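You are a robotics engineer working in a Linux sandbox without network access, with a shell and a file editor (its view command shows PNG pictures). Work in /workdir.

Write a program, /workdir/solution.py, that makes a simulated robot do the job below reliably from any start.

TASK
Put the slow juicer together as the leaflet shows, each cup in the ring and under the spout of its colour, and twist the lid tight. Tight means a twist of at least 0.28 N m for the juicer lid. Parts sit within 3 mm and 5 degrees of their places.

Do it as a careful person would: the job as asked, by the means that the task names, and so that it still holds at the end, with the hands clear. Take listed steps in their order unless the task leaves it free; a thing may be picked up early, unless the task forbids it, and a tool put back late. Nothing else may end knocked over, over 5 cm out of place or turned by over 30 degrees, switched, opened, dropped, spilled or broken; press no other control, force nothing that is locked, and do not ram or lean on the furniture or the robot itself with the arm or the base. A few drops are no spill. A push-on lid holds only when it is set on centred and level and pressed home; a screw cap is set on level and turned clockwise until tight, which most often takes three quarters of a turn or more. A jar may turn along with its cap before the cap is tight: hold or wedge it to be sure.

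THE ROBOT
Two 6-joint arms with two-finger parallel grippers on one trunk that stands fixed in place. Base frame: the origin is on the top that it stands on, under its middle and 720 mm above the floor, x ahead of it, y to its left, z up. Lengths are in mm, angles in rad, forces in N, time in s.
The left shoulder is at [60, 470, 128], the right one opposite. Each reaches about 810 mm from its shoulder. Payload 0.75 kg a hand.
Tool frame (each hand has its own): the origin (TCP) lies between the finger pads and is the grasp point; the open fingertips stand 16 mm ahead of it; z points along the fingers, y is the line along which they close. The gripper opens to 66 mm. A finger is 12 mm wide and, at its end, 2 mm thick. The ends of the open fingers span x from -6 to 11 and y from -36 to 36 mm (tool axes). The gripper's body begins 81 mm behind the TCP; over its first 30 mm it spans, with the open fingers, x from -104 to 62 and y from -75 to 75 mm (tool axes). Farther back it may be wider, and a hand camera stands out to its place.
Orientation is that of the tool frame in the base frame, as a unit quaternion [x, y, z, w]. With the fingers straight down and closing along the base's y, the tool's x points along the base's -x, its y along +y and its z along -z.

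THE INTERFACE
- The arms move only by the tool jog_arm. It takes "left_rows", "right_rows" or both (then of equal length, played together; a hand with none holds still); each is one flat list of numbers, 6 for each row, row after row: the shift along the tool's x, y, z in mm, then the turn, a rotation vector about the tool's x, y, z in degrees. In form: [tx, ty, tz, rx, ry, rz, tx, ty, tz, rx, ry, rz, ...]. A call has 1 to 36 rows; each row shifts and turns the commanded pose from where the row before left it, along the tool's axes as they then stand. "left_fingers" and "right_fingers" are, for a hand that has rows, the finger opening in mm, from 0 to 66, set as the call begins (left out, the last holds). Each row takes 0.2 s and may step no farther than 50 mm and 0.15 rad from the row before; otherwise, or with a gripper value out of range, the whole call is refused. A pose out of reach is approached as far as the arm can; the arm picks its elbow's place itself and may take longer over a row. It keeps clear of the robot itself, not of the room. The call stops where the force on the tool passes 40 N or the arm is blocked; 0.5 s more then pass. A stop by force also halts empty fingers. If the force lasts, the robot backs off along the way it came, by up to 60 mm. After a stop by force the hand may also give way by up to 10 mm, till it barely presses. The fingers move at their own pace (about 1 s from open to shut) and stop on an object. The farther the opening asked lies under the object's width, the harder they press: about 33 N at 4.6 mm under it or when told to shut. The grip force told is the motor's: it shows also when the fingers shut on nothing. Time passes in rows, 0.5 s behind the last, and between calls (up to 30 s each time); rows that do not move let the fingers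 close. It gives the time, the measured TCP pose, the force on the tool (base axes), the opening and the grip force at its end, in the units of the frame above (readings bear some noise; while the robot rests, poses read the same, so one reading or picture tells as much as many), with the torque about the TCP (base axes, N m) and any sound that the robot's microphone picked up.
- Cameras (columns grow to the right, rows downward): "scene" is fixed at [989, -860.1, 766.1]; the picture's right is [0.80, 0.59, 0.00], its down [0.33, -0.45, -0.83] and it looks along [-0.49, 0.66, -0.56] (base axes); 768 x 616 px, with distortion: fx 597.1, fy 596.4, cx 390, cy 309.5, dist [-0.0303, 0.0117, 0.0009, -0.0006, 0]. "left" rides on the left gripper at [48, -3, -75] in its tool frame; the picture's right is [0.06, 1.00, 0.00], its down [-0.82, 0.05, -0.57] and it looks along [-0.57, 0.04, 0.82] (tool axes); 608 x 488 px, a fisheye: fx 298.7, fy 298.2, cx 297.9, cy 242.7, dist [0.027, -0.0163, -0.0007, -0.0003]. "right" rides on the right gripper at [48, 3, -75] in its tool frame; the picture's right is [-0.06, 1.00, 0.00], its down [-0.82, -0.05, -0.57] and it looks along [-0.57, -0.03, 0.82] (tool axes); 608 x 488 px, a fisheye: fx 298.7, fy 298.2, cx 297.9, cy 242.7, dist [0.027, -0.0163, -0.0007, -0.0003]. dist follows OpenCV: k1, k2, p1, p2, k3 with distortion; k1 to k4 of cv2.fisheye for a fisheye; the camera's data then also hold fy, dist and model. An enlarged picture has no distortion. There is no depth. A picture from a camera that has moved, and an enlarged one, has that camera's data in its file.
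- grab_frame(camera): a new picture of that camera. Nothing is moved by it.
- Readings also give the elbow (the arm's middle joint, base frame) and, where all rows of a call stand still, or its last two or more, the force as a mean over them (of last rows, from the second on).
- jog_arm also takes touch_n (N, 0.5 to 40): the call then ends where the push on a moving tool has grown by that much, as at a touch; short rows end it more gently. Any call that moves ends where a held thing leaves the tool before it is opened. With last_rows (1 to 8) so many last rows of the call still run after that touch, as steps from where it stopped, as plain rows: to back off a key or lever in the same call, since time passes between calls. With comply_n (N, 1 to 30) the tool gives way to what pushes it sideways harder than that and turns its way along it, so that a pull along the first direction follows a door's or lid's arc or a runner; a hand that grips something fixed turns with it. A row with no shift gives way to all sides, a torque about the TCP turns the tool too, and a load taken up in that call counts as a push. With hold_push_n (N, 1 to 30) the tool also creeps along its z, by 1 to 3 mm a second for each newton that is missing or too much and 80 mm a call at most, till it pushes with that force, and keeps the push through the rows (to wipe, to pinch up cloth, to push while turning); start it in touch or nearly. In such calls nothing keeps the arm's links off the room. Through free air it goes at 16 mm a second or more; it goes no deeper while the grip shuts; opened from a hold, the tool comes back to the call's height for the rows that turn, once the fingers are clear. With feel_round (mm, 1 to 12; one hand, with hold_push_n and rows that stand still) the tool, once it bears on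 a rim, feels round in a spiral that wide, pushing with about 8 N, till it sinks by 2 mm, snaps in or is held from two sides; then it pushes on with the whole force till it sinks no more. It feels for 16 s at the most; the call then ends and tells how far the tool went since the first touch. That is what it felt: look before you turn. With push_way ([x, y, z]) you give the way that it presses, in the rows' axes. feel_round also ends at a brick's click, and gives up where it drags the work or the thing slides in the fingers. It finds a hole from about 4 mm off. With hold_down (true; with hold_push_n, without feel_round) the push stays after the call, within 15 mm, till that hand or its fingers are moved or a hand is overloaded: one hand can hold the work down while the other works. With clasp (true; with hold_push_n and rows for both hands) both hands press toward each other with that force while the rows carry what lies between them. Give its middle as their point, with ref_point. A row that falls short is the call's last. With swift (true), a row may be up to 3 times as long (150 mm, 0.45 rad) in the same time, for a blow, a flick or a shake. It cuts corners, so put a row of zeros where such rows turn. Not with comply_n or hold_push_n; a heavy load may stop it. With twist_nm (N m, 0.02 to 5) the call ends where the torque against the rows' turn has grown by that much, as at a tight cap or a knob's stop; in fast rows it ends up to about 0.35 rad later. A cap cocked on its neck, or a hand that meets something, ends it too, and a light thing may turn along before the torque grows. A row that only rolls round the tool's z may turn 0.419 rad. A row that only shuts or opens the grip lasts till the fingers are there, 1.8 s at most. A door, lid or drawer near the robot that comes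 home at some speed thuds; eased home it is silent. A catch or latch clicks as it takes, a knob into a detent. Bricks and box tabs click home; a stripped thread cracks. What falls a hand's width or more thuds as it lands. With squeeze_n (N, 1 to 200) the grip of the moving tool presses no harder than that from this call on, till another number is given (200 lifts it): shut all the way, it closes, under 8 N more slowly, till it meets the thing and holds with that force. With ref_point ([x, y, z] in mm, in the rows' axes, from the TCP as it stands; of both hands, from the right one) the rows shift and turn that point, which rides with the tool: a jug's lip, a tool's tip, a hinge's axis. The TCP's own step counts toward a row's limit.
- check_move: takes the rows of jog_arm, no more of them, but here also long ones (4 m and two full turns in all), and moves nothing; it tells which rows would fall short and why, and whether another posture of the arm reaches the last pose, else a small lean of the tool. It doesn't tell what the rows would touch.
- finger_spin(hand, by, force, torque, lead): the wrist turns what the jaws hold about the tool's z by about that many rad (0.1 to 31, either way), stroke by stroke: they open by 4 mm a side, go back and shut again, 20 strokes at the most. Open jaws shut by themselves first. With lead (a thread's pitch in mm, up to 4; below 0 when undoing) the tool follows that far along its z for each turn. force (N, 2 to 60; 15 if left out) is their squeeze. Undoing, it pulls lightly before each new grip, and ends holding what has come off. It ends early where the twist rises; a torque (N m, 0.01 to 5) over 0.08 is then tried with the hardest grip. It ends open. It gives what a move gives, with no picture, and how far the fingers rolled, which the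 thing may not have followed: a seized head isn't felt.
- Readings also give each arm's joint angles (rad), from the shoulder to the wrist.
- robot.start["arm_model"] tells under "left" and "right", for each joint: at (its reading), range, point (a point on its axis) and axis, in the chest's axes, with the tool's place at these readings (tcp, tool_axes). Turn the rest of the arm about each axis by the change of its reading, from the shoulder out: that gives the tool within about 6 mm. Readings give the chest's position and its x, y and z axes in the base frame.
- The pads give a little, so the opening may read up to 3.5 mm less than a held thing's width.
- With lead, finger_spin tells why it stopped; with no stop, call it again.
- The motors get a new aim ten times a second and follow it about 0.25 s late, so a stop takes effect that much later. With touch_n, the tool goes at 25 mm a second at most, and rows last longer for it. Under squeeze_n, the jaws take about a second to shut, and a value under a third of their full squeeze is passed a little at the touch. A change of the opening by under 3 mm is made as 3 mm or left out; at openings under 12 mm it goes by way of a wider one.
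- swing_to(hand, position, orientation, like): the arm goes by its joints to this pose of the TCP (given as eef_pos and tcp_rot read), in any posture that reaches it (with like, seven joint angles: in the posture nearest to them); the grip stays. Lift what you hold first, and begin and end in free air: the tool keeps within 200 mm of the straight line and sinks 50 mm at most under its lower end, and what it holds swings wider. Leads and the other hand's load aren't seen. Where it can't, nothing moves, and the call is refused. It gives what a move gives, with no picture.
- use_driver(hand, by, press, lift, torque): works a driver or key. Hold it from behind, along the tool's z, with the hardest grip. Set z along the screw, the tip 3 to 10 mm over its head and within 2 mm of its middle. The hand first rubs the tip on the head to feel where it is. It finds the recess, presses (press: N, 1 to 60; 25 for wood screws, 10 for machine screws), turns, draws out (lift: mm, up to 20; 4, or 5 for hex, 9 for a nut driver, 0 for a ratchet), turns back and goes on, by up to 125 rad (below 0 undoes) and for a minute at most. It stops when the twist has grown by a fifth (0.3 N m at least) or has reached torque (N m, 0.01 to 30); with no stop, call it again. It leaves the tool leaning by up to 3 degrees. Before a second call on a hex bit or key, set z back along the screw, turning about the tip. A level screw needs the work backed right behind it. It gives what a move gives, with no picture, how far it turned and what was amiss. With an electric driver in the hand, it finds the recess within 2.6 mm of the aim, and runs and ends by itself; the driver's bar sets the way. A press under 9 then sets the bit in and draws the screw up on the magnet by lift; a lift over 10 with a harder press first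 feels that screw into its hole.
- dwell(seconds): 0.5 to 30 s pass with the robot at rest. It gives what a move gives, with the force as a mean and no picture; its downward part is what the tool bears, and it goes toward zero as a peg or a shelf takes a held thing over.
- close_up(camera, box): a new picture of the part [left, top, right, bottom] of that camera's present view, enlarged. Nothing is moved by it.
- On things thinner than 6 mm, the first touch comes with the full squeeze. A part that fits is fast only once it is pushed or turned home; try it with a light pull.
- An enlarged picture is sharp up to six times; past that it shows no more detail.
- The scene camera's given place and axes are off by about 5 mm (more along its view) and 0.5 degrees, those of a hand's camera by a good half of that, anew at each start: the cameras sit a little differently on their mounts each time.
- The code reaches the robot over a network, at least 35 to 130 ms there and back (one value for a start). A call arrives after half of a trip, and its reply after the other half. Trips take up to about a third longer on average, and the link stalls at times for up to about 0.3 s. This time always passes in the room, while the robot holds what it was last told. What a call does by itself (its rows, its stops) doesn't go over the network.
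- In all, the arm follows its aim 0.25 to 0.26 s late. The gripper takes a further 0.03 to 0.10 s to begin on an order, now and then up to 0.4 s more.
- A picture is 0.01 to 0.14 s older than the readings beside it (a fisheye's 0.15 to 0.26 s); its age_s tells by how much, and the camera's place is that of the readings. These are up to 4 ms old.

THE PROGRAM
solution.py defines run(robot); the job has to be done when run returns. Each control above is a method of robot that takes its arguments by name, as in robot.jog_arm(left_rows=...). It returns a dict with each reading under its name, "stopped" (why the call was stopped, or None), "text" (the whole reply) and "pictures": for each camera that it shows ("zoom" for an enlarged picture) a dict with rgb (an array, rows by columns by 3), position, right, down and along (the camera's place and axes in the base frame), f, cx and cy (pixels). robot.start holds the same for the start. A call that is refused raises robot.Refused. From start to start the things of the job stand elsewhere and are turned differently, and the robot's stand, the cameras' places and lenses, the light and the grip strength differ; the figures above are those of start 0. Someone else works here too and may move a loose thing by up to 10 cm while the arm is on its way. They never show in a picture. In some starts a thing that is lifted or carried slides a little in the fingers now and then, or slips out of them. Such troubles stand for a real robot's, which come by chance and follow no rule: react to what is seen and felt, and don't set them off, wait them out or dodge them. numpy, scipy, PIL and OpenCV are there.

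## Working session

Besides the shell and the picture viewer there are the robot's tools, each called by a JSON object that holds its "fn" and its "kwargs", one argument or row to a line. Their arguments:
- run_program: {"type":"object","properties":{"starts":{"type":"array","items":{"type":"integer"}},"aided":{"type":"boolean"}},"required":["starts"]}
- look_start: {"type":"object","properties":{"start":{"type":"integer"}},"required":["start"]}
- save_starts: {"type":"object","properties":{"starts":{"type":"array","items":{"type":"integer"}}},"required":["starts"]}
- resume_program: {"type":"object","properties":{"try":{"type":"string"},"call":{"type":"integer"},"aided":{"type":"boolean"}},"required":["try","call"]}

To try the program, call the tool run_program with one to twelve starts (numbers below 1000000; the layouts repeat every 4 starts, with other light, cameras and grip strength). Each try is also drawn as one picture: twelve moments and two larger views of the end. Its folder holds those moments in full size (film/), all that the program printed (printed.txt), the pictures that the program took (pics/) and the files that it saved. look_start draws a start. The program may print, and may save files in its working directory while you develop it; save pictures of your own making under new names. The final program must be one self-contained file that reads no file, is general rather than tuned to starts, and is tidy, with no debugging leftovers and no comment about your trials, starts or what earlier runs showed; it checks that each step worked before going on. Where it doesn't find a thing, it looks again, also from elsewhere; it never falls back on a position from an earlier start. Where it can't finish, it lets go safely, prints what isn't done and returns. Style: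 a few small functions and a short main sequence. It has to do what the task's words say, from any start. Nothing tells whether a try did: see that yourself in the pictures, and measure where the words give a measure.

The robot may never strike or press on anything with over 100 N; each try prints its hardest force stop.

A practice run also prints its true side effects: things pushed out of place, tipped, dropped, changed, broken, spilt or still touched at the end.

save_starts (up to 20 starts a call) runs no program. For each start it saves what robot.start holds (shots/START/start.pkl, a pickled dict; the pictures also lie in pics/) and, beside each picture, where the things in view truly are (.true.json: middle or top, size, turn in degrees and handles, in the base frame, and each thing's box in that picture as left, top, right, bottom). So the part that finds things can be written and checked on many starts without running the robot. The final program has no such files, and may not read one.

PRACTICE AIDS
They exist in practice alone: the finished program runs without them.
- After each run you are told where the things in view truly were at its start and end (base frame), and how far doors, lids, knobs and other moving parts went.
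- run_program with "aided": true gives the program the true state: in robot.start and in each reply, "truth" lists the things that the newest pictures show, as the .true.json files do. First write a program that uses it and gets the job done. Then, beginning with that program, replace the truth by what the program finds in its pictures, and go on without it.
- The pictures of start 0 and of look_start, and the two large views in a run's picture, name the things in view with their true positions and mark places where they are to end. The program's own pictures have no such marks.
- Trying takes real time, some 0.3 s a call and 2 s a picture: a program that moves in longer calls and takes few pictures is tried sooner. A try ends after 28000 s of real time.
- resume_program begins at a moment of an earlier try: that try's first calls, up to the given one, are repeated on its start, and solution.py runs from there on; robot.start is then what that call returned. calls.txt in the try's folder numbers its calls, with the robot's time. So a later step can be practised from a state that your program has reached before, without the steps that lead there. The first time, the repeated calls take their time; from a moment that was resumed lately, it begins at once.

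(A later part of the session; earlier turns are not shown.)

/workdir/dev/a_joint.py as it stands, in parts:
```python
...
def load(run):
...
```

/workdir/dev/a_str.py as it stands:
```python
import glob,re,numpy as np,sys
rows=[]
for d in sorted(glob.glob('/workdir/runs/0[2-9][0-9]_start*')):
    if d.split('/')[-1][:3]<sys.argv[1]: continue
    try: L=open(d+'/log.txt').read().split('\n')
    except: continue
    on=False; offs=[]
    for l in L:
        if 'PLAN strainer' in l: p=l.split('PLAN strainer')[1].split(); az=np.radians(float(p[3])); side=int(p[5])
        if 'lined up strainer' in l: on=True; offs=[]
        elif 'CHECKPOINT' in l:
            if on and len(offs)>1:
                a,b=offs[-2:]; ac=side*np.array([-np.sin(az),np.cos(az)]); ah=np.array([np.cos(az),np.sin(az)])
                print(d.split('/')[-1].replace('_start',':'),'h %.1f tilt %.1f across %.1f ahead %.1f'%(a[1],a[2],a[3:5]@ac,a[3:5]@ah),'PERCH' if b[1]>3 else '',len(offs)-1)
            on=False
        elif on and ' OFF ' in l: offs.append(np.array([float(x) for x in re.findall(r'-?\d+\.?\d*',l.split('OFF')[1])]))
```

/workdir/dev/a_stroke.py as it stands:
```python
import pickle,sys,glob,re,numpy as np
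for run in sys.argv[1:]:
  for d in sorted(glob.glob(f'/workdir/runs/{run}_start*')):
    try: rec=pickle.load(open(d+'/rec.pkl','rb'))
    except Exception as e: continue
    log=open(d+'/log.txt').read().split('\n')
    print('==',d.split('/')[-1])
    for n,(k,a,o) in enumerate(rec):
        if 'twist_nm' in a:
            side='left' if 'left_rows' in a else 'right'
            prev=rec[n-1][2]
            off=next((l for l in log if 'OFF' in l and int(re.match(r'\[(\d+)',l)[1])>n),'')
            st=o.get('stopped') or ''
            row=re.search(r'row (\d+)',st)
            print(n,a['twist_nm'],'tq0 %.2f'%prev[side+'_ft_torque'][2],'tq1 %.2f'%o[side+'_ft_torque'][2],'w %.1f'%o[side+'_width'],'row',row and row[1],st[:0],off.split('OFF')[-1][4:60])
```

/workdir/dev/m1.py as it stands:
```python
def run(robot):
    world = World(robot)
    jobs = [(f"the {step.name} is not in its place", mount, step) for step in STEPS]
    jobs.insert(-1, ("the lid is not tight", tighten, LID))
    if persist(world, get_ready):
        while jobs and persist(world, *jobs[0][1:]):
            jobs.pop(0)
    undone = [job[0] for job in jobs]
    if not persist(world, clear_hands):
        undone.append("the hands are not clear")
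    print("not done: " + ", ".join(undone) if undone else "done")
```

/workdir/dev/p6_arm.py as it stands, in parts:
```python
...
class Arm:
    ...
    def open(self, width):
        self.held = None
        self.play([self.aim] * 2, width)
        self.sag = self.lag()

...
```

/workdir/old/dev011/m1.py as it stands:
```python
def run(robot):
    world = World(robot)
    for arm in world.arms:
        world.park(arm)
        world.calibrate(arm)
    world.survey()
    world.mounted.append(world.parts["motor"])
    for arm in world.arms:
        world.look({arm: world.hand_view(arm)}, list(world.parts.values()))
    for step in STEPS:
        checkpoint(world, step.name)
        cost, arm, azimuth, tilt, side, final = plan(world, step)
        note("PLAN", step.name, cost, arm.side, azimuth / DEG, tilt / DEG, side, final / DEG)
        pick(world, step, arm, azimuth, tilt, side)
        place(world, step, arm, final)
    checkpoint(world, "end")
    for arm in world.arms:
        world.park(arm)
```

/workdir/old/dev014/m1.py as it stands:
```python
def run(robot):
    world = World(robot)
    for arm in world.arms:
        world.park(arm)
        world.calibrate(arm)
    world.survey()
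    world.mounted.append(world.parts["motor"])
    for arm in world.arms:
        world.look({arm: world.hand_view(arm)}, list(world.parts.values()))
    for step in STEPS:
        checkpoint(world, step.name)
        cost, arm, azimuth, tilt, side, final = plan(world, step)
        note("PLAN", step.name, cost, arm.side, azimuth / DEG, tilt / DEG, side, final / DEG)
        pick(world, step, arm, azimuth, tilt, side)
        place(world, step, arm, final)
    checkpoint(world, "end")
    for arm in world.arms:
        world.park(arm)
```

```bash
cd /workdir && python3 dev/a_str.py 035 | cut -c1-60; python3 dev/a_stroke.py 035 | cut -c1-70 | awk '/==/{printf "\n%s ",$2; next}{printf "| %s %s r%s ",$6,$8,$10}'; echo; grep "juice cup" runs/035_start56/log.txt | tail -4 | sed 's/  */ /g' | cut -c1-200; python3 - <<'E'
import pickle
for r,nm in (('035_start56','juice cup'),('035_start57','juicer drum')):
    R=pickle.load(open(f'runs/{r}/rec.pkl','rb')); last=None
    for n,(k,a,o) in enumerate(R):
        for x in o.get('truth') or []:
            if x['name']==nm:
                s=(x['centre'],x['yaw'],x['tilt'],x['foot_top_z'])
                if s!=last and (nm!='juice cup' or n>60): print(r,n,s)
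                last=s
E
```

```text
035:48 h 10.0 tilt 0.5 across -1.4 ahead 0.2  2
035:49 h 13.8 tilt 1.0 across -0.9 ahead 0.2  2
035:50 h 9.6 tilt 0.6 across -1.7 ahead -0.1  2
035:51 h 10.2 tilt 0.4 across -1.5 ahead 1.1  4
035:52 h 12.1 tilt 0.4 across 0.4 ahead 0.0  2
035:53 h 9.2 tilt 0.5 across -1.2 ahead -0.4  2
035:54 h 9.4 tilt 0.7 across -1.1 ahead -1.5  2
035:55 h 10.6 tilt 0.6 across -1.3 ahead 1.2  2
035:56 h 10.9 tilt 0.9 across 0.3 ahead -0.9  3
035:58 h 11.7 tilt 0.7 across -1.0 ahead 0.3  2
035:59 h 12.1 tilt 0.2 across -1.4 ahead -1.4  2

035_start48 | 0.11 47.5 rNone | 0.41 48.5 rNone | 0.40 47.5 rNone | 0.08 44.0 rNone | 0.53 48.5 rNone 
035_start49 | 0.12 48.3 rNone | -0.18 47.8 r19 
035_start50 | 0.15 47.8 rNone | 0.09 47.3 r26 
035_start51 | 0.17 47.2 rNone | -0.16 47.5 r25 
035_start52 | 0.09 48.0 rNone | -0.15 47.2 r27 
035_start53 | 0.05 48.2 rNone | -0.09 47.5 r19 
035_start54 | 0.07 48.2 rNone | -0.18 47.9 r19 
035_start55 | 0.05 47.2 rNone | -0.15 48.0 r24 
035_start56 | 0.13 47.2 rNone | -0.08 47.2 r22 
035_start57 
035_start58 | 0.06 48.3 rNone | -0.19 47.9 r19 
035_start59 | 0.11 47.2 rNone | -0.19 47.2 r20 
[64|70] look juice cup 23.3 s:98/79|r:78/75 [0.3 0.1] [0.1 0.7] [0.4 0. ] [0.1 0.1] est [ 0. -108.1 12.3 1. ] TRUE [ -1. -108. 13. 1.]
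[64|70] OFF juice cup [2.1 1. 1. ] [ 2.1 -0. ]
[69|76] look juice cup 28.9 s:97/80|r:96/79 [0.5 0.4] [1.7 2.2] [0.8 0. ] [0.3 0. ] est [ -1.2 -107.9 11.9 2.2] TRUE [ -2. -108. 11. 2.]
[69|76] OFF juice cup [1.9 0.6 2.2] [1.9 0.1]
035_start56 61 ([469.0, -158.0, 61.0], 145.0, 1, [13.0, 109.0])
035_start56 65 ([470.0, -158.0, 61.0], 145.0, 1, [13.0, 109.0])
035_start56 66 ([468.0, -158.0, 61.0], 144.0, 2, [11.0, 110.0])
035_start57 0 ([426.0, -366.0, 51.0], 97.0, 0, [8.0, 93.0])
035_start57 126 ([423.0, -368.0, 54.0], 101.0, 3, [5.0, 103.0])
035_start57 127 ([423.0, -368.0, 83.0], 101.0, 3, [35.0, 131.0])
035_start57 130 ([565.0, -584.0, 51.0], -179.0, 8, [-5.0, 106.0])
035_start57 131 ([564.0, -585.0, 43.0], -180.0, 0, [0.0, 85.0])
035_start57 159 ([565.0, -585.0, 43.0], -179.0, 0, [0.0, 85.0])
035_start57 167 ([564.0, -590.0, 43.0], -175.0, 1, [-1.0, 87.0])
035_start57 168 ([561.0, -587.0, 71.0], -175.0, 5, [18.0, 123.0])
035_start57 171 ([562.0, -587.0, 88.0], -179.0, 2, [41.0, 134.0])
035_start57 172 ([566.0, -587.0, 85.0], -180.0, 0, [42.0, 129.0])
035_start57 174 ([565.0, -586.0, 68.0], -179.0, 0, [25.0, 112.0])
035_start57 175 ([566.0, -586.0, 61.0], -180.0, 0, [18.0, 104.0])
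035_start57 176 ([567.0, -586.0, 43.0], -180.0, 0, [0.0, 86.0])
035_start57 178 ([567.0, -586.0, 43.0], -180.0, 0, [0.0, 85.0])
035_start57 212 ([566.0, -594.0, 46.0], -173.0, 3, [-3.0, 94.0])
035_start57 213 ([563.0, -592.0, 70.0], -173.0, 5, [18.0, 123.0])
035_start57 214 ([563.0, -592.0, 71.0], -173.0, 5, [18.0, 123.0])
035_start57 216 ([566.0, -590.0, 90.0], -178.0, 2, [44.0, 136.0])
035_start57 217 ([570.0, -589.0, 87.0], -180.0, 0, [44.0, 130.0])
035_start57 219 ([567.0, -587.0, 69.0], -180.0, 0, [26.0, 112.0])
035_start57 220 ([569.0, -588.0, 65.0], 180.0, 1, [22.0, 108.0])
035_start57 221 ([569.0, -587.0, 43.0], -180.0, 0, [0.0, 86.0])
035_start57 222 ([569.0, -587.0, 43.0], -180.0, 1, [-1.0, 87.0])
035_start57 223 ([569.0, -587.0, 43.0], 180.0, 0, [0.0, 85.0])
035_start57 249 ([566.0, -594.0, 44.0], -173.0, 2, [-1.0, 89.0])
035_start57 250 ([565.0, -592.0, 71.0], -174.0, 5, [19.0, 123.0])
035_start57 253 ([569.0, -591.0, 90.0], -178.0, 2, [44.0, 136.0])
035_start57 254 ([570.0, -588.0, 87.0], -179.0, 0, [44.0, 130.0])
035_start57 256 ([570.0, -588.0, 68.0], -179.0, 1, [24.0, 111.0])
035_start57 257 ([570.0, -587.0, 43.0], -179.0, 1, [0.0, 86.0])
035_start57 258 ([568.0, -586.0, 44.0], -178.0, 1, [0.0, 87.0])
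035_start57 259 ([569.0, -586.0, 43.0], -179.0, 0, [0.0, 85.0])
035_start57 284 ([566.0, -593.0, 43.0], -170.0, 1, [-1.0, 87.0])
035_start57 285 ([564.0, -591.0, 72.0], -172.0, 5, [20.0, 123.0])
035_start57 287 ([564.0, -591.0, 72.0], -172.0, 5, [21.0, 123.0])
035_start57 288 ([569.0, -589.0, 92.0], -178.0, 2, [46.0, 138.0])
035_start57 289 ([570.0, -589.0, 88.0], -180.0, 0, [46.0, 131.0])
035_start57 290 ([570.0, -588.0, 89.0], -180.0, 0, [46.0, 131.0])
035_start57 291 ([569.0, -587.0, 70.0], -179.0, 0, [27.0, 113.0])
035_start57 292 ([570.0, -587.0, 66.0], -180.0, 0, [23.0, 109.0])
035_start57 293 ([569.0, -587.0, 44.0], -180.0, 1, [0.0, 88.0])
035_start57 294 ([570.0, -587.0, 44.0], -180.0, 1, [0.0, 88.0])
035_start57 295 ([570.0, -587.0, 43.0], -180.0, 0, [0.0, 85.0])
035_start57 325 ([568.0, -592.0, 44.0], -174.0, 2, [-1.0, 89.0])
035_start57 326 ([566.0, -592.0, 71.0], -174.0, 4, [20.0, 122.0])
035_start57 329 ([570.0, -591.0, 91.0], -179.0, 1, [46.0, 137.0])
035_start57 330 ([572.0, -588.0, 87.0], -180.0, 1, [43.0, 130.0])
035_start57 332 ([572.0, -588.0, 67.0], -180.0, 1, [24.0, 111.0])
035_start57 333 ([571.0, -588.0, 63.0], -180.0, 0, [20.0, 105.0])
035_start57 334 ([573.0, -589.0, 43.0], 180.0, 0, [0.0, 86.0])
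035_start57 335 ([573.0, -588.0, 43.0], 180.0, 0, [0.0, 86.0])
035_start57 336 ([573.0, -588.0, 43.0], 180.0, 0, [0.0, 85.0])
```

```bash
cd /workdir; wc -l dev/p*.py dev/m1.py solution.py; cat dev/build.sh
```

```text
run 035 (48-59 aided): 11/12 (57: drum slipped, ended off board, 'no clear way'); swing added; code old/v035. pics/ of runs <=035 are gone (restart)
    82 dev/p1_geo.py
   114 dev/p2_shape.py
    92 dev/p3_parts.py
   215 dev/p4_fit.py
    76 dev/p5_find.py
   253 dev/p6_arm.py
   293 dev/p7_world.py
   488 dev/p8_job.py
    14 dev/plot.py
    11 dev/m1.py
  1700 solution.py
  3338 total
#!/bin/bash
# build.sh MAIN [final]
cd /workdir/dev
if [ "$2" = final ]; then cat p[1-8]*.py $1 | grep -v '#DBG' > ../solution.py; else cat p[1-8]*.py $1 dbg.py > ../solution.py; fi
python3 -m py_compile ../solution.py && wc -l ../solution.py
```

```bash
cd /workdir; cat dev/p8_job.py dev/m1.py
```

```text
# ---------------------------------------------------------------- the job

ROUGH = np.array([2.5, 2.5, 4, 1.5, 1.5, 1.5])                  # leeways: mm and degrees
FINE = np.array([1.0, 1.0, 1.0, 0.7, 0.7, 0.5])
STROKE = 60 * DEG                                               # one turn of the hand at the lid
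TWIST = 0.45                                                    # N m: 0.28, and the joints' friction
LID_TRAVEL = 4.0                                                # how far the thread draws the lid down
LEVEL = 1.5                                                     # degrees: a lid that leans less is level


@dataclass
class Step:
    """How a part goes on.  Heights are those of the part over its seat."""
    name: str
    base: str               # the part that it sits on
    seat: tuple             # where, in that one's frame
    hold: tuple             # radius and height at which the pads take it
    width: float            # how wide it is there
    opening: float
    tilts: tuple            # how far the hand may lean (degrees), the best first
    heights: tuple          # where it is lined up; it is brought in at the first
    gate: float             # where its tightest fit begins
    deep: float             # below this it is in and may be let go
    stop: float = 0         # it is lowered no farther than this
    dip: float = 0          # it enters with one edge first, leaning by this many degrees ...
    bias: float = 0         # ... and shifted by this much away from that edge
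    swing: float = 0        # it is let go leaning the other way by this, as it swings in the opening fingers
    feel: float = 0         # it is turned through this many degrees till it takes


STEPS = [
    Step("juice cup", "motor", (-RING_X, 0, 11.3), (0, 70), 54, 66, (30, 40, 50), (45, 15), 6, 3),
    Step("pulp cup", "motor", (RING_X, 0, 11.3), (0, 70), 54, 66, (30, 40, 50), (45, 15), 6, 3),
    Step("drum", "motor", (0, 0, 124.1), (60.4, 74), 3, 32, (42, 46), (80, 58, 18), 9.6, 2.5),
    Step("strainer", "drum", (0, 0, 4), (54.5, 81), 5, 26, (55, 62), (110, 92, 25), 15, 12.5,
         stop=10.5, dip=3, bias=1.5, swing=0.7),
    Step("auger", "motor", (0, 0, 139), (0, 78), 17, 50, (45, 50, 55), (100, 82, 43), 33, 14, feel=60),
    Step("lid", "drum", (0, 0, 78), (0, 64), 47, 66, (60, 70), (52, 16), 7, 3, dip=2, bias=-1.5),
    Step("pusher", "lid", (0, 0, 33), (0, 78), 30, 60, (65, 72, 80), (85, 63), 52, 35, dip=9, bias=1.5),
]
DRUM, LID = STEPS[2], STEPS[5]


@dataclass
class Grasp:
    """The hand points towards `azimuth`, leaning by `tilt`; it takes a rim on its left (`side` 1)
    or its right (-1)."""
    step: Step
    azimuth: float
    tilt: float
    side: int

    def ahead(self):
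        return np.array([np.cos(self.azimuth), np.sin(self.azimuth), 0])

    def across(self):
        return self.side * np.cross(UP, self.ahead())

    def on(self, T, back=0):
        """The tool's pose on a part at T, or `back` mm away from it on the way in or out."""
        radius, height = self.step.hold
        left = unit(np.cross(T[:3, 2], self.ahead()))
        tool = tool_pose(apply(T, height * UP) + radius * self.side * left, self.azimuth, self.tilt)
        away = 0.7 * T[:3, 2] - 0.3 * np.cross(left, T[:3, 2]) if radius else -tool[:3, 2]
        return pose(back * away) @ tool

    def turned(self, angle):
        return replace(self, azimuth=self.azimuth + angle)

    def like(self, tool):
        return replace(self, azimuth=heading(tool[:, 2]), tilt=np.pi - lean(tool))


def seat_pose(world, step, height=0):
    return raised(upright(world.parts[step.base].T @ pose(step.seat)), height)


def off_seat(world, step):
    """How a part lies against its seat: mm sideways, mm up, degrees of lean or of wrong turn."""
    part = world.parts[step.name]
    T = inv(seat_pose(world, step)) @ part.T
    angle = norm(rotvec(T)) if part.shape.handed else lean(T)
    return norm(apply(T, part.shape.fit_height * UP)[:2]), T[2, 3], angle / DEG


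def is_seated(world, step):
    return np.less(off_seat(world, step), (4, 3, 2.5)).all()


def arm_for(world, step):
    home = world.parts[step.name].home
    return min(world.arms, key=lambda arm: norm(home[:3, 3] - arm.shoulder))


def azimuths(arm, T):
    """The ways in which a hand might point at a part at T."""
    return heading(T[:3, 3] - arm.shoulder) + np.arange(-70, 71, 10) * DEG


def grasp_cost(world, arm, grasp, T, rise):
    """How awkward and how cramped it is to hold a part at T and `rise` mm higher."""
    tools = [grasp.on(T), grasp.on(T, 70)]
    points = np.concatenate([apply(tool, hand_points(grasp.step.opening)) for tool in tools])
    gap = world.clearance(points, [world.parts[grasp.step.name], *world.stack[1:]])
    skew = wrap(grasp.azimuth - heading(T[:3, 3] - arm.shoulder))
    return (arm.strain(tools[0]) + arm.strain(raised(tools[0], rise))
            + max(0, 2 - gap / 12) ** 2 + 0.3 * skew ** 2)


def plan(world, arm, step):
    """The best pair of grasps: where the part is, and where it goes.  A fallen part is taken as if
    the hand had fallen over with it."""
    part, seat, options = world.parts[step.name], seat_pose(world, step), []
    fall = lean(part.T) * (lean(part.T) > 25 * DEG)
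    picks, puts = [heading(part.T[:, 2])] if fall else azimuths(arm, part.T), azimuths(arm, seat)
    if part.shape.handed:
        puts = picks + wrap(heading(seat[:, 0]) - heading(part.T[:, 0]))
    tilts = np.array(range(30, 91, 10) if fall else step.tilts) * DEG
    for tilt, side in product(tilts, (1, -1) if step.hold[0] else (1,)):
        takes = [Grasp(step, azimuth, tilt - fall, side) for azimuth in picks]
        gives = [Grasp(step, azimuth, tilt, side) for azimuth in puts]
        costs = np.add.outer([grasp_cost(world, arm, g, part.T, 80) for g in takes],
                             [max(grasp_cost(world, arm, g.turned(turn * DEG), seat, step.heights[0])
                                  for turn in {0, -step.feel}) for g in gives])
        costs += 0.2 * np.subtract.outer([arm.joints(g.on(part.T))[3] for g in takes],
                                         [arm.joints(g.on(seat))[3] for g in gives]) ** 2
        costs += 1e6 * part.shape.handed * (1 - np.eye(*costs.shape))
        i, j = np.unravel_index(costs.argmin(), costs.shape)
        options.append((costs[i, j] + 0.5 * tilt, takes[i], gives[j]))
    cost, take, give = min(options, key=itemgetter(0))  #DBG
    note("PLAN", step.name, cost, arm.side, take.azimuth / DEG, give.azimuth / DEG, take.tilt / DEG, take.side)  #DBG
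    return min(options, key=itemgetter(0))[1:]


def look_at_part(world, arm, part):
    """Measure a hand and the part that it is about to take, or has just taken, against each other."""
    views = {None: world.view(None, outline(part)), arm: world.view(arm)}
    if arm.held:
        loose = ([part], apply(arm.tool, PAD), 2, 3)
    elif is_on_table(part) and lean(part.T) < DEG / 10:
        loose = ([part], part.T[:3, 3], np.array([2, 2, 1]), UP * part.shape.handed)
    else:
        loose = ([part], part.T[:3, 3], 2, 1)
    if not world.look(views, [part, *world.besides(part)], [loose, ([views[None]], part.T[:3, 3], 1, 0)]):
        raise Trouble(f"the {part.name} is not where it should be")


def look_at_seat(world, arm, step, rocking=False):
    """Measure a part against what it goes on, in all the cameras that can see it; tells whether both
    were seen.  `rocking` allows for the whole stack leaning on the motor."""
    part, helper, stack = world.parts[step.name], world.other(arm), world.stack
    if arm.held and arm.width < step.width / 4:
        raise Trouble(f"the {step.name} has slipped out of the fingers")
    around = np.r_[outline(part), outline(Body(part.shape, seat_pose(world, step, -25)))]
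    views = {None: world.view(None, around)}
    if not step.seat[0]:
        views[helper] = world.view(helper, around)
    views[arm] = world.view(arm)
    loose = [([part], apply(arm.tool, PAD) if arm.held else part.T[:3, 3], 1.2, 1.5),
             ([views[None]], part.T[:3, 3], 1, 0),
             (stack, stack[0].T[:3, 3], np.array([0.7, 0.7, 0]), 0.3 * UP)]
    if stack[1:]:
        loose.append((stack[1:], stack[1].T[:3, 3], np.array([0.4, 0.4, 0.1]), 0.15))
    if rocking:
        loose.insert(0, (stack[1:], stack[1].T[:3, 3], 0.7, np.array([1, 1, 0.3])))
    bodies = [part] + [other for other in world.besides(part) if is_near(other, stack[0])]
    seen = world.look(views, bodies, loose, enough=lambda seen: seen[0] and seen[1:].any())
    note("  OFF", step.name, np.array(off_seat(world, step)), (part.T - seat_pose(world, step))[:2, 3])  #DBG
    return seen


def is_seen_at_seat(world, arm, step):
    """Look for a part that was let go at its seat: in it, or else where it was left."""
    part = world.parts[step.name]
    for T in (seat_pose(world, step), part.T):
        part.T = T
        if look_at_seat(world, arm, step) and not is_only_mesh(world, part):
            return True
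    return False


def is_only_mesh(world, part):
    """Whether the strainer's mesh shows where a part's smooth face should be."""
    face, others = Body(part.shape.smooth, part.T), world.hiding()
    return face.shape and Sighting(world.view(None, outline(part)), face, others, []).is_rough()


def is_near(a, b):
    return norm((a.T - b.T)[:2, 3]) < 150


def approach(world, arm, grasp):
    """Bring the open hand before its part, and see that the part is still there."""
    part = world.parts[grasp.step.name]
    arm.open(grasp.step.opening)
    world.travel(arm, raised(grasp.on(part.T, 65), 45 * (is_on_table(part) and grasp.tilt > 0.4)))
    look_at_part(world, arm, part)
    arm.go(arm.drawn_in(grasp.on(part.T, 65)), ROUGH)


def take_hold(world, arm, grasp):
    """Bring the open fingers round the part under the cameras, and shut them."""
    part = world.parts[grasp.step.name]
    for _ in range(3):
        look_at_part(world, arm, part)
        if arm.is_at(grasp.on(part.T), 2 * FINE):
            break
        arm.grasp = grasp
        arm.go(grasp.on(part.T), 1.5 * FINE)
    note("grasp miss", arm.miss(arm.tool, grasp.on(part.T), 1))  #DBG
    arm.grasp = grasp
    if not arm.is_at(grasp.on(part.T), 2 * ROUGH):
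        raise Trouble(f"the fingers did not get round the {part.name}")
    arm.shut()
    note("width", arm.width)  #DBG
    if not holds(arm):
        raise Trouble(f"the fingers missed the {part.name}")


def holds(arm):
    width = arm.grasp.step.width
    return -2 < (arm.width - width) / (1 + width / 25) < 3


def pick(world, arm, grasp):
    part = world.parts[grasp.step.name]
    approach(world, arm, grasp)
    take_hold(world, arm, grasp)
    arm.held, arm.in_hand = part, inv(arm.tool) @ part.T
    arm.follow(straight(arm.tool, arm.drawn_in(raised(arm.tool, 30)), 5))
    look_at_part(world, arm, part)


def watch(world, arm):
    """Put a free hand where its camera has a clear view of the top of the motor."""
    grasp = Grasp(STEPS[-1], heading(world.stack[0].T[:3, 3] - arm.shoulder), 50 * DEG, 1)
    place = apply(world.stack[0].T, 320 * UP) - 175 * grasp.ahead()
    arm.open(66)
    world.travel(arm, tool_pose(place, grasp.azimuth, grasp.tilt))
    if arm.doubt > 2:
        world.take_bearings(arm)


def over_seat(world, arm, grasp, height):
    """The tool's pose that holds its part `height` mm over the seat.

    A tight part comes leaning and a little aside, so that its low edge enters freely and guides
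    the rest; it is centred and then set level as it passes its gate."""
    step, seat = grasp.step, seat_pose(world, grasp.step, height)
    tool = seat @ inv(arm.in_hand)
    turn = 0 if arm.held.shape.handed else grasp.azimuth - heading(tool[:, 2])
    dip = np.clip(height - step.gate + 1.5 + step.dip, -step.swing, step.dip) * DEG
    bias = np.interp(height - step.gate, (-1, 2), (0, step.bias))
    return (about(apply(seat, arm.held.shape.fit_height * UP), dip * grasp.side * grasp.ahead(),
                  bias * grasp.across()) @ about(seat[:3, 3], turn * UP) @ tool)


def leeway_for(part, leeway):
    return leeway * [1, 1, 1, 1, 1, 1 if part.shape.handed else 6]


def line_up(world, arm, grasp, height):
    """Bring the held part to a height over its seat and see that it is there."""
    last = height == grasp.step.heights[-1]
    leeway = leeway_for(arm.held, FINE if last else ROUGH / 1.5)
    leeway[2] = 4
    for attempt in range(3):
        arm.go(over_seat(world, arm, grasp, height), leeway)
        if (arm.doubt > 1.2 or last and not attempt) and not look_at_seat(world, arm, grasp.step):
            raise Trouble(f"the {grasp.step.name} or its seat was lost from sight")
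        if arm.is_at(over_seat(world, arm, grasp, height), 1.3 * leeway):
            return


def turn_part(world, arm, part, angle, press, **options):
    """Set a gripped part upright on the motor's axis and turn it clockwise, pressing on it."""
    axis = np.r_[world.stack[0].T[:2, 3], part.T[2, 3]]
    tool = about(part.T[:3, 3], np.cross(part.T[:3, 2], UP), axis - part.T[:3, 3]) @ arm.tool
    arm.follow(straight(arm.tool, tool, 2), 3)
    turns = np.linspace(0, angle, max(round(angle / DEG / 2), 8) + 1)[1:]
    return arm.follow([about(axis, -turn * UP) @ tool for turn in turns], press, **options)


def lower(world, arm, grasp):
    """Let the held part down in small steps.  Where it bears on something, it is pressed only
    lightly, looked at and eased about.  Tells whether it went in."""
    step, leeway = grasp.step, leeway_for(arm.held, FINE)
    pressed, stalls = 0, 0
    for _ in range(70):
        height, stalled = off_seat(world, step)[1], pressed > 7
        note("   lower", height, pressed)  #DBG
        if stalled or height < step.stop:
            seen = look_at_seat(world, arm, step)
            height, stalls = off_seat(world, step)[1], stalls + 1
            if height < step.deep and (height < step.stop + 3 or stalls > 2 or not seen):
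                return True
            if stalls > 3 + step.feel / 7 or not seen:
                return False
            pressed -= 1
        drop = 0 if stalled else 2.5 if abs(height - step.gate) < 9 or height < 8 else 6
        goal, before = over_seat(world, arm, grasp, height - drop), arm.tool[2, 3]
        if stalled and step.feel and height > 13:
            turn_part(world, arm, arm.held, min(height / 3, 9) * DEG, 7)
            grasp, pressed = grasp.like(arm.tool), 8
        elif stalled and stalls > 1:
            way = np.array([np.cos(2.4 * stalls), np.sin(2.4 * stalls), 0])
            arm.steer(about(arm.held.T[:3, 3], (-1) ** stalls * DEG * UP, 1.2 * way) @ goal, leeway)
        else:
            arm.steer(goal, leeway)
        moved = abs(before - arm.tool[2, 3])
        pressed = max(0, pressed + drop - moved) * (0.5 if moved > 1.5 else 1)
    return False


def let_go(arm):
    """Take the push off, open the fingers and back away the way they came."""
    arm.relax()
    arm.open(arm.grasp.step.opening)
    back_off(arm)


def back_off(arm):
    grasp, arm.grasp = arm.grasp.like(arm.tool), None
    away = (grasp.on(pose(), 70) - grasp.on(pose()))[:3, 3]
    arm.follow(straight(arm.tool, pose(away) @ arm.tool, 7))


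def place(world, arm, grasp):
    step = grasp.step
    outward = pose(world.stack[0].T[:3, 0] * np.sign(step.seat[0]) * 20)
    world.travel(arm, outward @ over_seat(world, arm, grasp, step.heights[0]))
    if not look_at_seat(world, arm, step):
        raise Trouble(f"the {step.name} or its seat was lost from sight")
    arm.go(over_seat(world, arm, grasp, step.heights[0] - 8), ROUGH)
    for height in step.heights[1:-1]:
        line_up(world, arm, grasp, height)
    for _ in range(4):
        line_up(world, arm, grasp, step.heights[-1])
        checkpoint(world, "lined up " + step.name, arm=arm.side, grasp=vars(grasp) | {"step": step.name})  #DBG
        if lower(world, arm, grasp):
            if step.swing:
                arm.go(raised(over_seat(world, arm, grasp, 0), off_seat(world, step)[1]), leeway_for(arm.held, FINE))
                note("  OFF", step.name, np.array(off_seat(world, step)), (arm.held.T - seat_pose(world, step))[:2, 3])  #DBG
            return let_go(arm)
        arm.follow(straight(arm.tool, raised(arm.tool, step.heights[-1] + 12 - off_seat(world, step)[1]), 5))
    raise Trouble(f"the {step.name} did not go in")


def is_left_at_seat(world, step):
    """Whether an earlier attempt has left a part at its seat; both hands look into the juicer."""
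    if off_seat(world, step)[0] > 60:
        return False
    for arm in world.arms * (not step.seat[0]):
        watch(world, arm)
    return is_seen_at_seat(world, arm_for(world, step), step)


def mount(world, step):
    """Put a part in its place, from the table or from wherever an earlier attempt has left it."""
    checkpoint(world, step.name)  #DBG
    part = world.parts[step.name]
    if not is_left_at_seat(world, step):
        world.review(step.name)
        part.home = raised(upright(part.T), BOARD_Z - part.T[2, 3])
    if not is_seated(world, step):
        arm = arm_for(world, step)
        take, give = plan(world, arm, step)
        if not step.seat[0]:
            watch(world, world.other(arm))
        pick(world, arm, take)
        place(world, arm, give)
        if not (is_seen_at_seat(world, arm, step) and is_seated(world, step)):
            raise Trouble(f"the {step.name} does not sit in its place")
    world.stack += [part] * (not step.seat[0])


def plan_twist(world, step):
    """The arm and the grasp from which the lid is turned through a stroke most easily."""
    lid, options = world.parts[step.name], []
    for arm, tilt in product(world.arms, np.arange(50, 71, 5) * DEG):
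        grasp = Grasp(step, heading(lid.T[:3, 3] - arm.shoulder) + STROKE / 2, tilt, 1)
        cost = max(arm.strain(grasp.turned(-turn).on(lid.T, back))
                   for turn in np.linspace(0, STROKE, 5) for back in (0, 65))
        options.append((cost + tilt, arm, grasp))
    return min(options, key=itemgetter(0))[1:]


def is_screwed_down(world, arm, step):
    """Look whether the lid has gone down its thread, with the drum still flat on the motor."""
    seen = look_at_seat(world, arm, step, rocking=True)
    on_motor = replace(step, base="motor", seat=np.add(step.seat, DRUM.seat))
    return seen and np.less(off_seat(world, on_motor), (4, 1.5 - LID_TRAVEL, LEVEL)).all()


def stroke(world, arm, lid, torque):
    """Turn the gripped lid on; tells whether it resisted with that torque.  If it leans, a spout has
    climbed out of its notch: then the weight is taken off and the drum is turned back into it."""
    if lean(lid.T) > LEVEL * DEG:
        turn_part(world, arm, lid, -6 * DEG, -7)
        return False
    stopped = turn_part(world, arm, lid, STROKE, 4, may_stop=True, twist_nm=torque)
    note("stroke", stopped, arm.torque[2])  #DBG
    return "torque grew" in stopped if stopped else arm.torque[2] > TWIST


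def tighten(world, step):
    """Twist the lid by its chute, stroke by stroke, till the twist has risen past the mark."""
    checkpoint(world, "twist")  #DBG
    lid = world.parts[step.name]
    arm, grasp = plan_twist(world, step)
    watch(world, world.other(arm))
    arm.reset_aim()
    approach(world, arm, grasp)
    for torque in [TWIST] * 3 + [0.8 * TWIST] * 9:
        take_hold(world, arm, grasp)
        resisted = stroke(world, arm, lid, torque)
        arm.open(step.opening)
        if is_screwed_down(world, arm, step) and resisted:
            return back_off(arm)
        turned = wrap(heading(arm.tool[:, 2]) - grasp.azimuth)
        arm.follow([grasp.turned(share * turned).on(lid.T) for share in 1 - eased(15)])
    raise Trouble("the lid did not come tight")


def put_back(world, arm):
    """Stand a held part where it came from."""
    home = arm.held.home
    tool = home @ inv(arm.in_hand)
    if not arm.held.shape.handed:
        grasp = arm.grasp.like(tool)
        turn = min(azimuths(arm, home) - grasp.azimuth,
                   key=lambda turn: grasp_cost(world, arm, grasp.turned(turn), home, 40))
        tool = about(home[:3, 3], turn * UP) @ tool
    world.travel(arm, raised(tool, 40))
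    world.take_bearings(arm)
    arm.go(raised(tool, 15), ROUGH)
    arm.follow(straight(arm.tool, tool, 3), 7)
    arm.held.T = home


def clear_hands(world):
    """Get both hands empty and out of the way, setting down what they hold."""
    for arm in sorted(world.arms, key=lambda arm: not arm.grasp):
        if arm.held and holds(arm):
            put_back(world, arm)
        if arm.grasp:
            let_go(arm)
        world.park(arm)


def recover(world):
    """After trouble: clear the hands and see where they and the juicer are."""
    clear_hands(world)
    if world.stack:
        if not is_seated(world, STEPS[0]):
            world.review("motor")
        for arm in world.arms:
            world.take_bearings(arm)


def persist(world, action, *details):
    """Do something, in several attempts if need be; tells whether it worked."""
    for attempt in range(6):
        try:
            if attempt:
                recover(world)
            action(world, *details)
            return True
        except (Trouble, world.robot.Refused) as trouble:
            print("trouble:", trouble)
            note("TROUBLE", trouble)  #DBG
            checkpoint(world, "trouble")  #DBG
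    return False


def get_ready(world):
    for arm in world.arms:
        world.park(arm)
        world.calibrate(arm)
    world.survey()
    for arm in world.arms:
        world.take_bearings(arm)
    for name in SHAPES:
        if name not in world.parts:
            world.find(name)
    world.stack.append(world.parts["motor"])


def run(robot):
    world = World(robot)
    jobs = [(f"the {step.name} is not in its place", mount, step) for step in STEPS]
    jobs.insert(-1, ("the lid is not tight", tighten, LID))
    if persist(world, get_ready):
        while jobs and persist(world, *jobs[0][1:]):
            jobs.pop(0)
    undone = [job[0] for job in jobs]
    if not persist(world, clear_hands):
        undone.append("the hands are not clear")
    print("not done: " + ", ".join(undone) if undone else "done")
```

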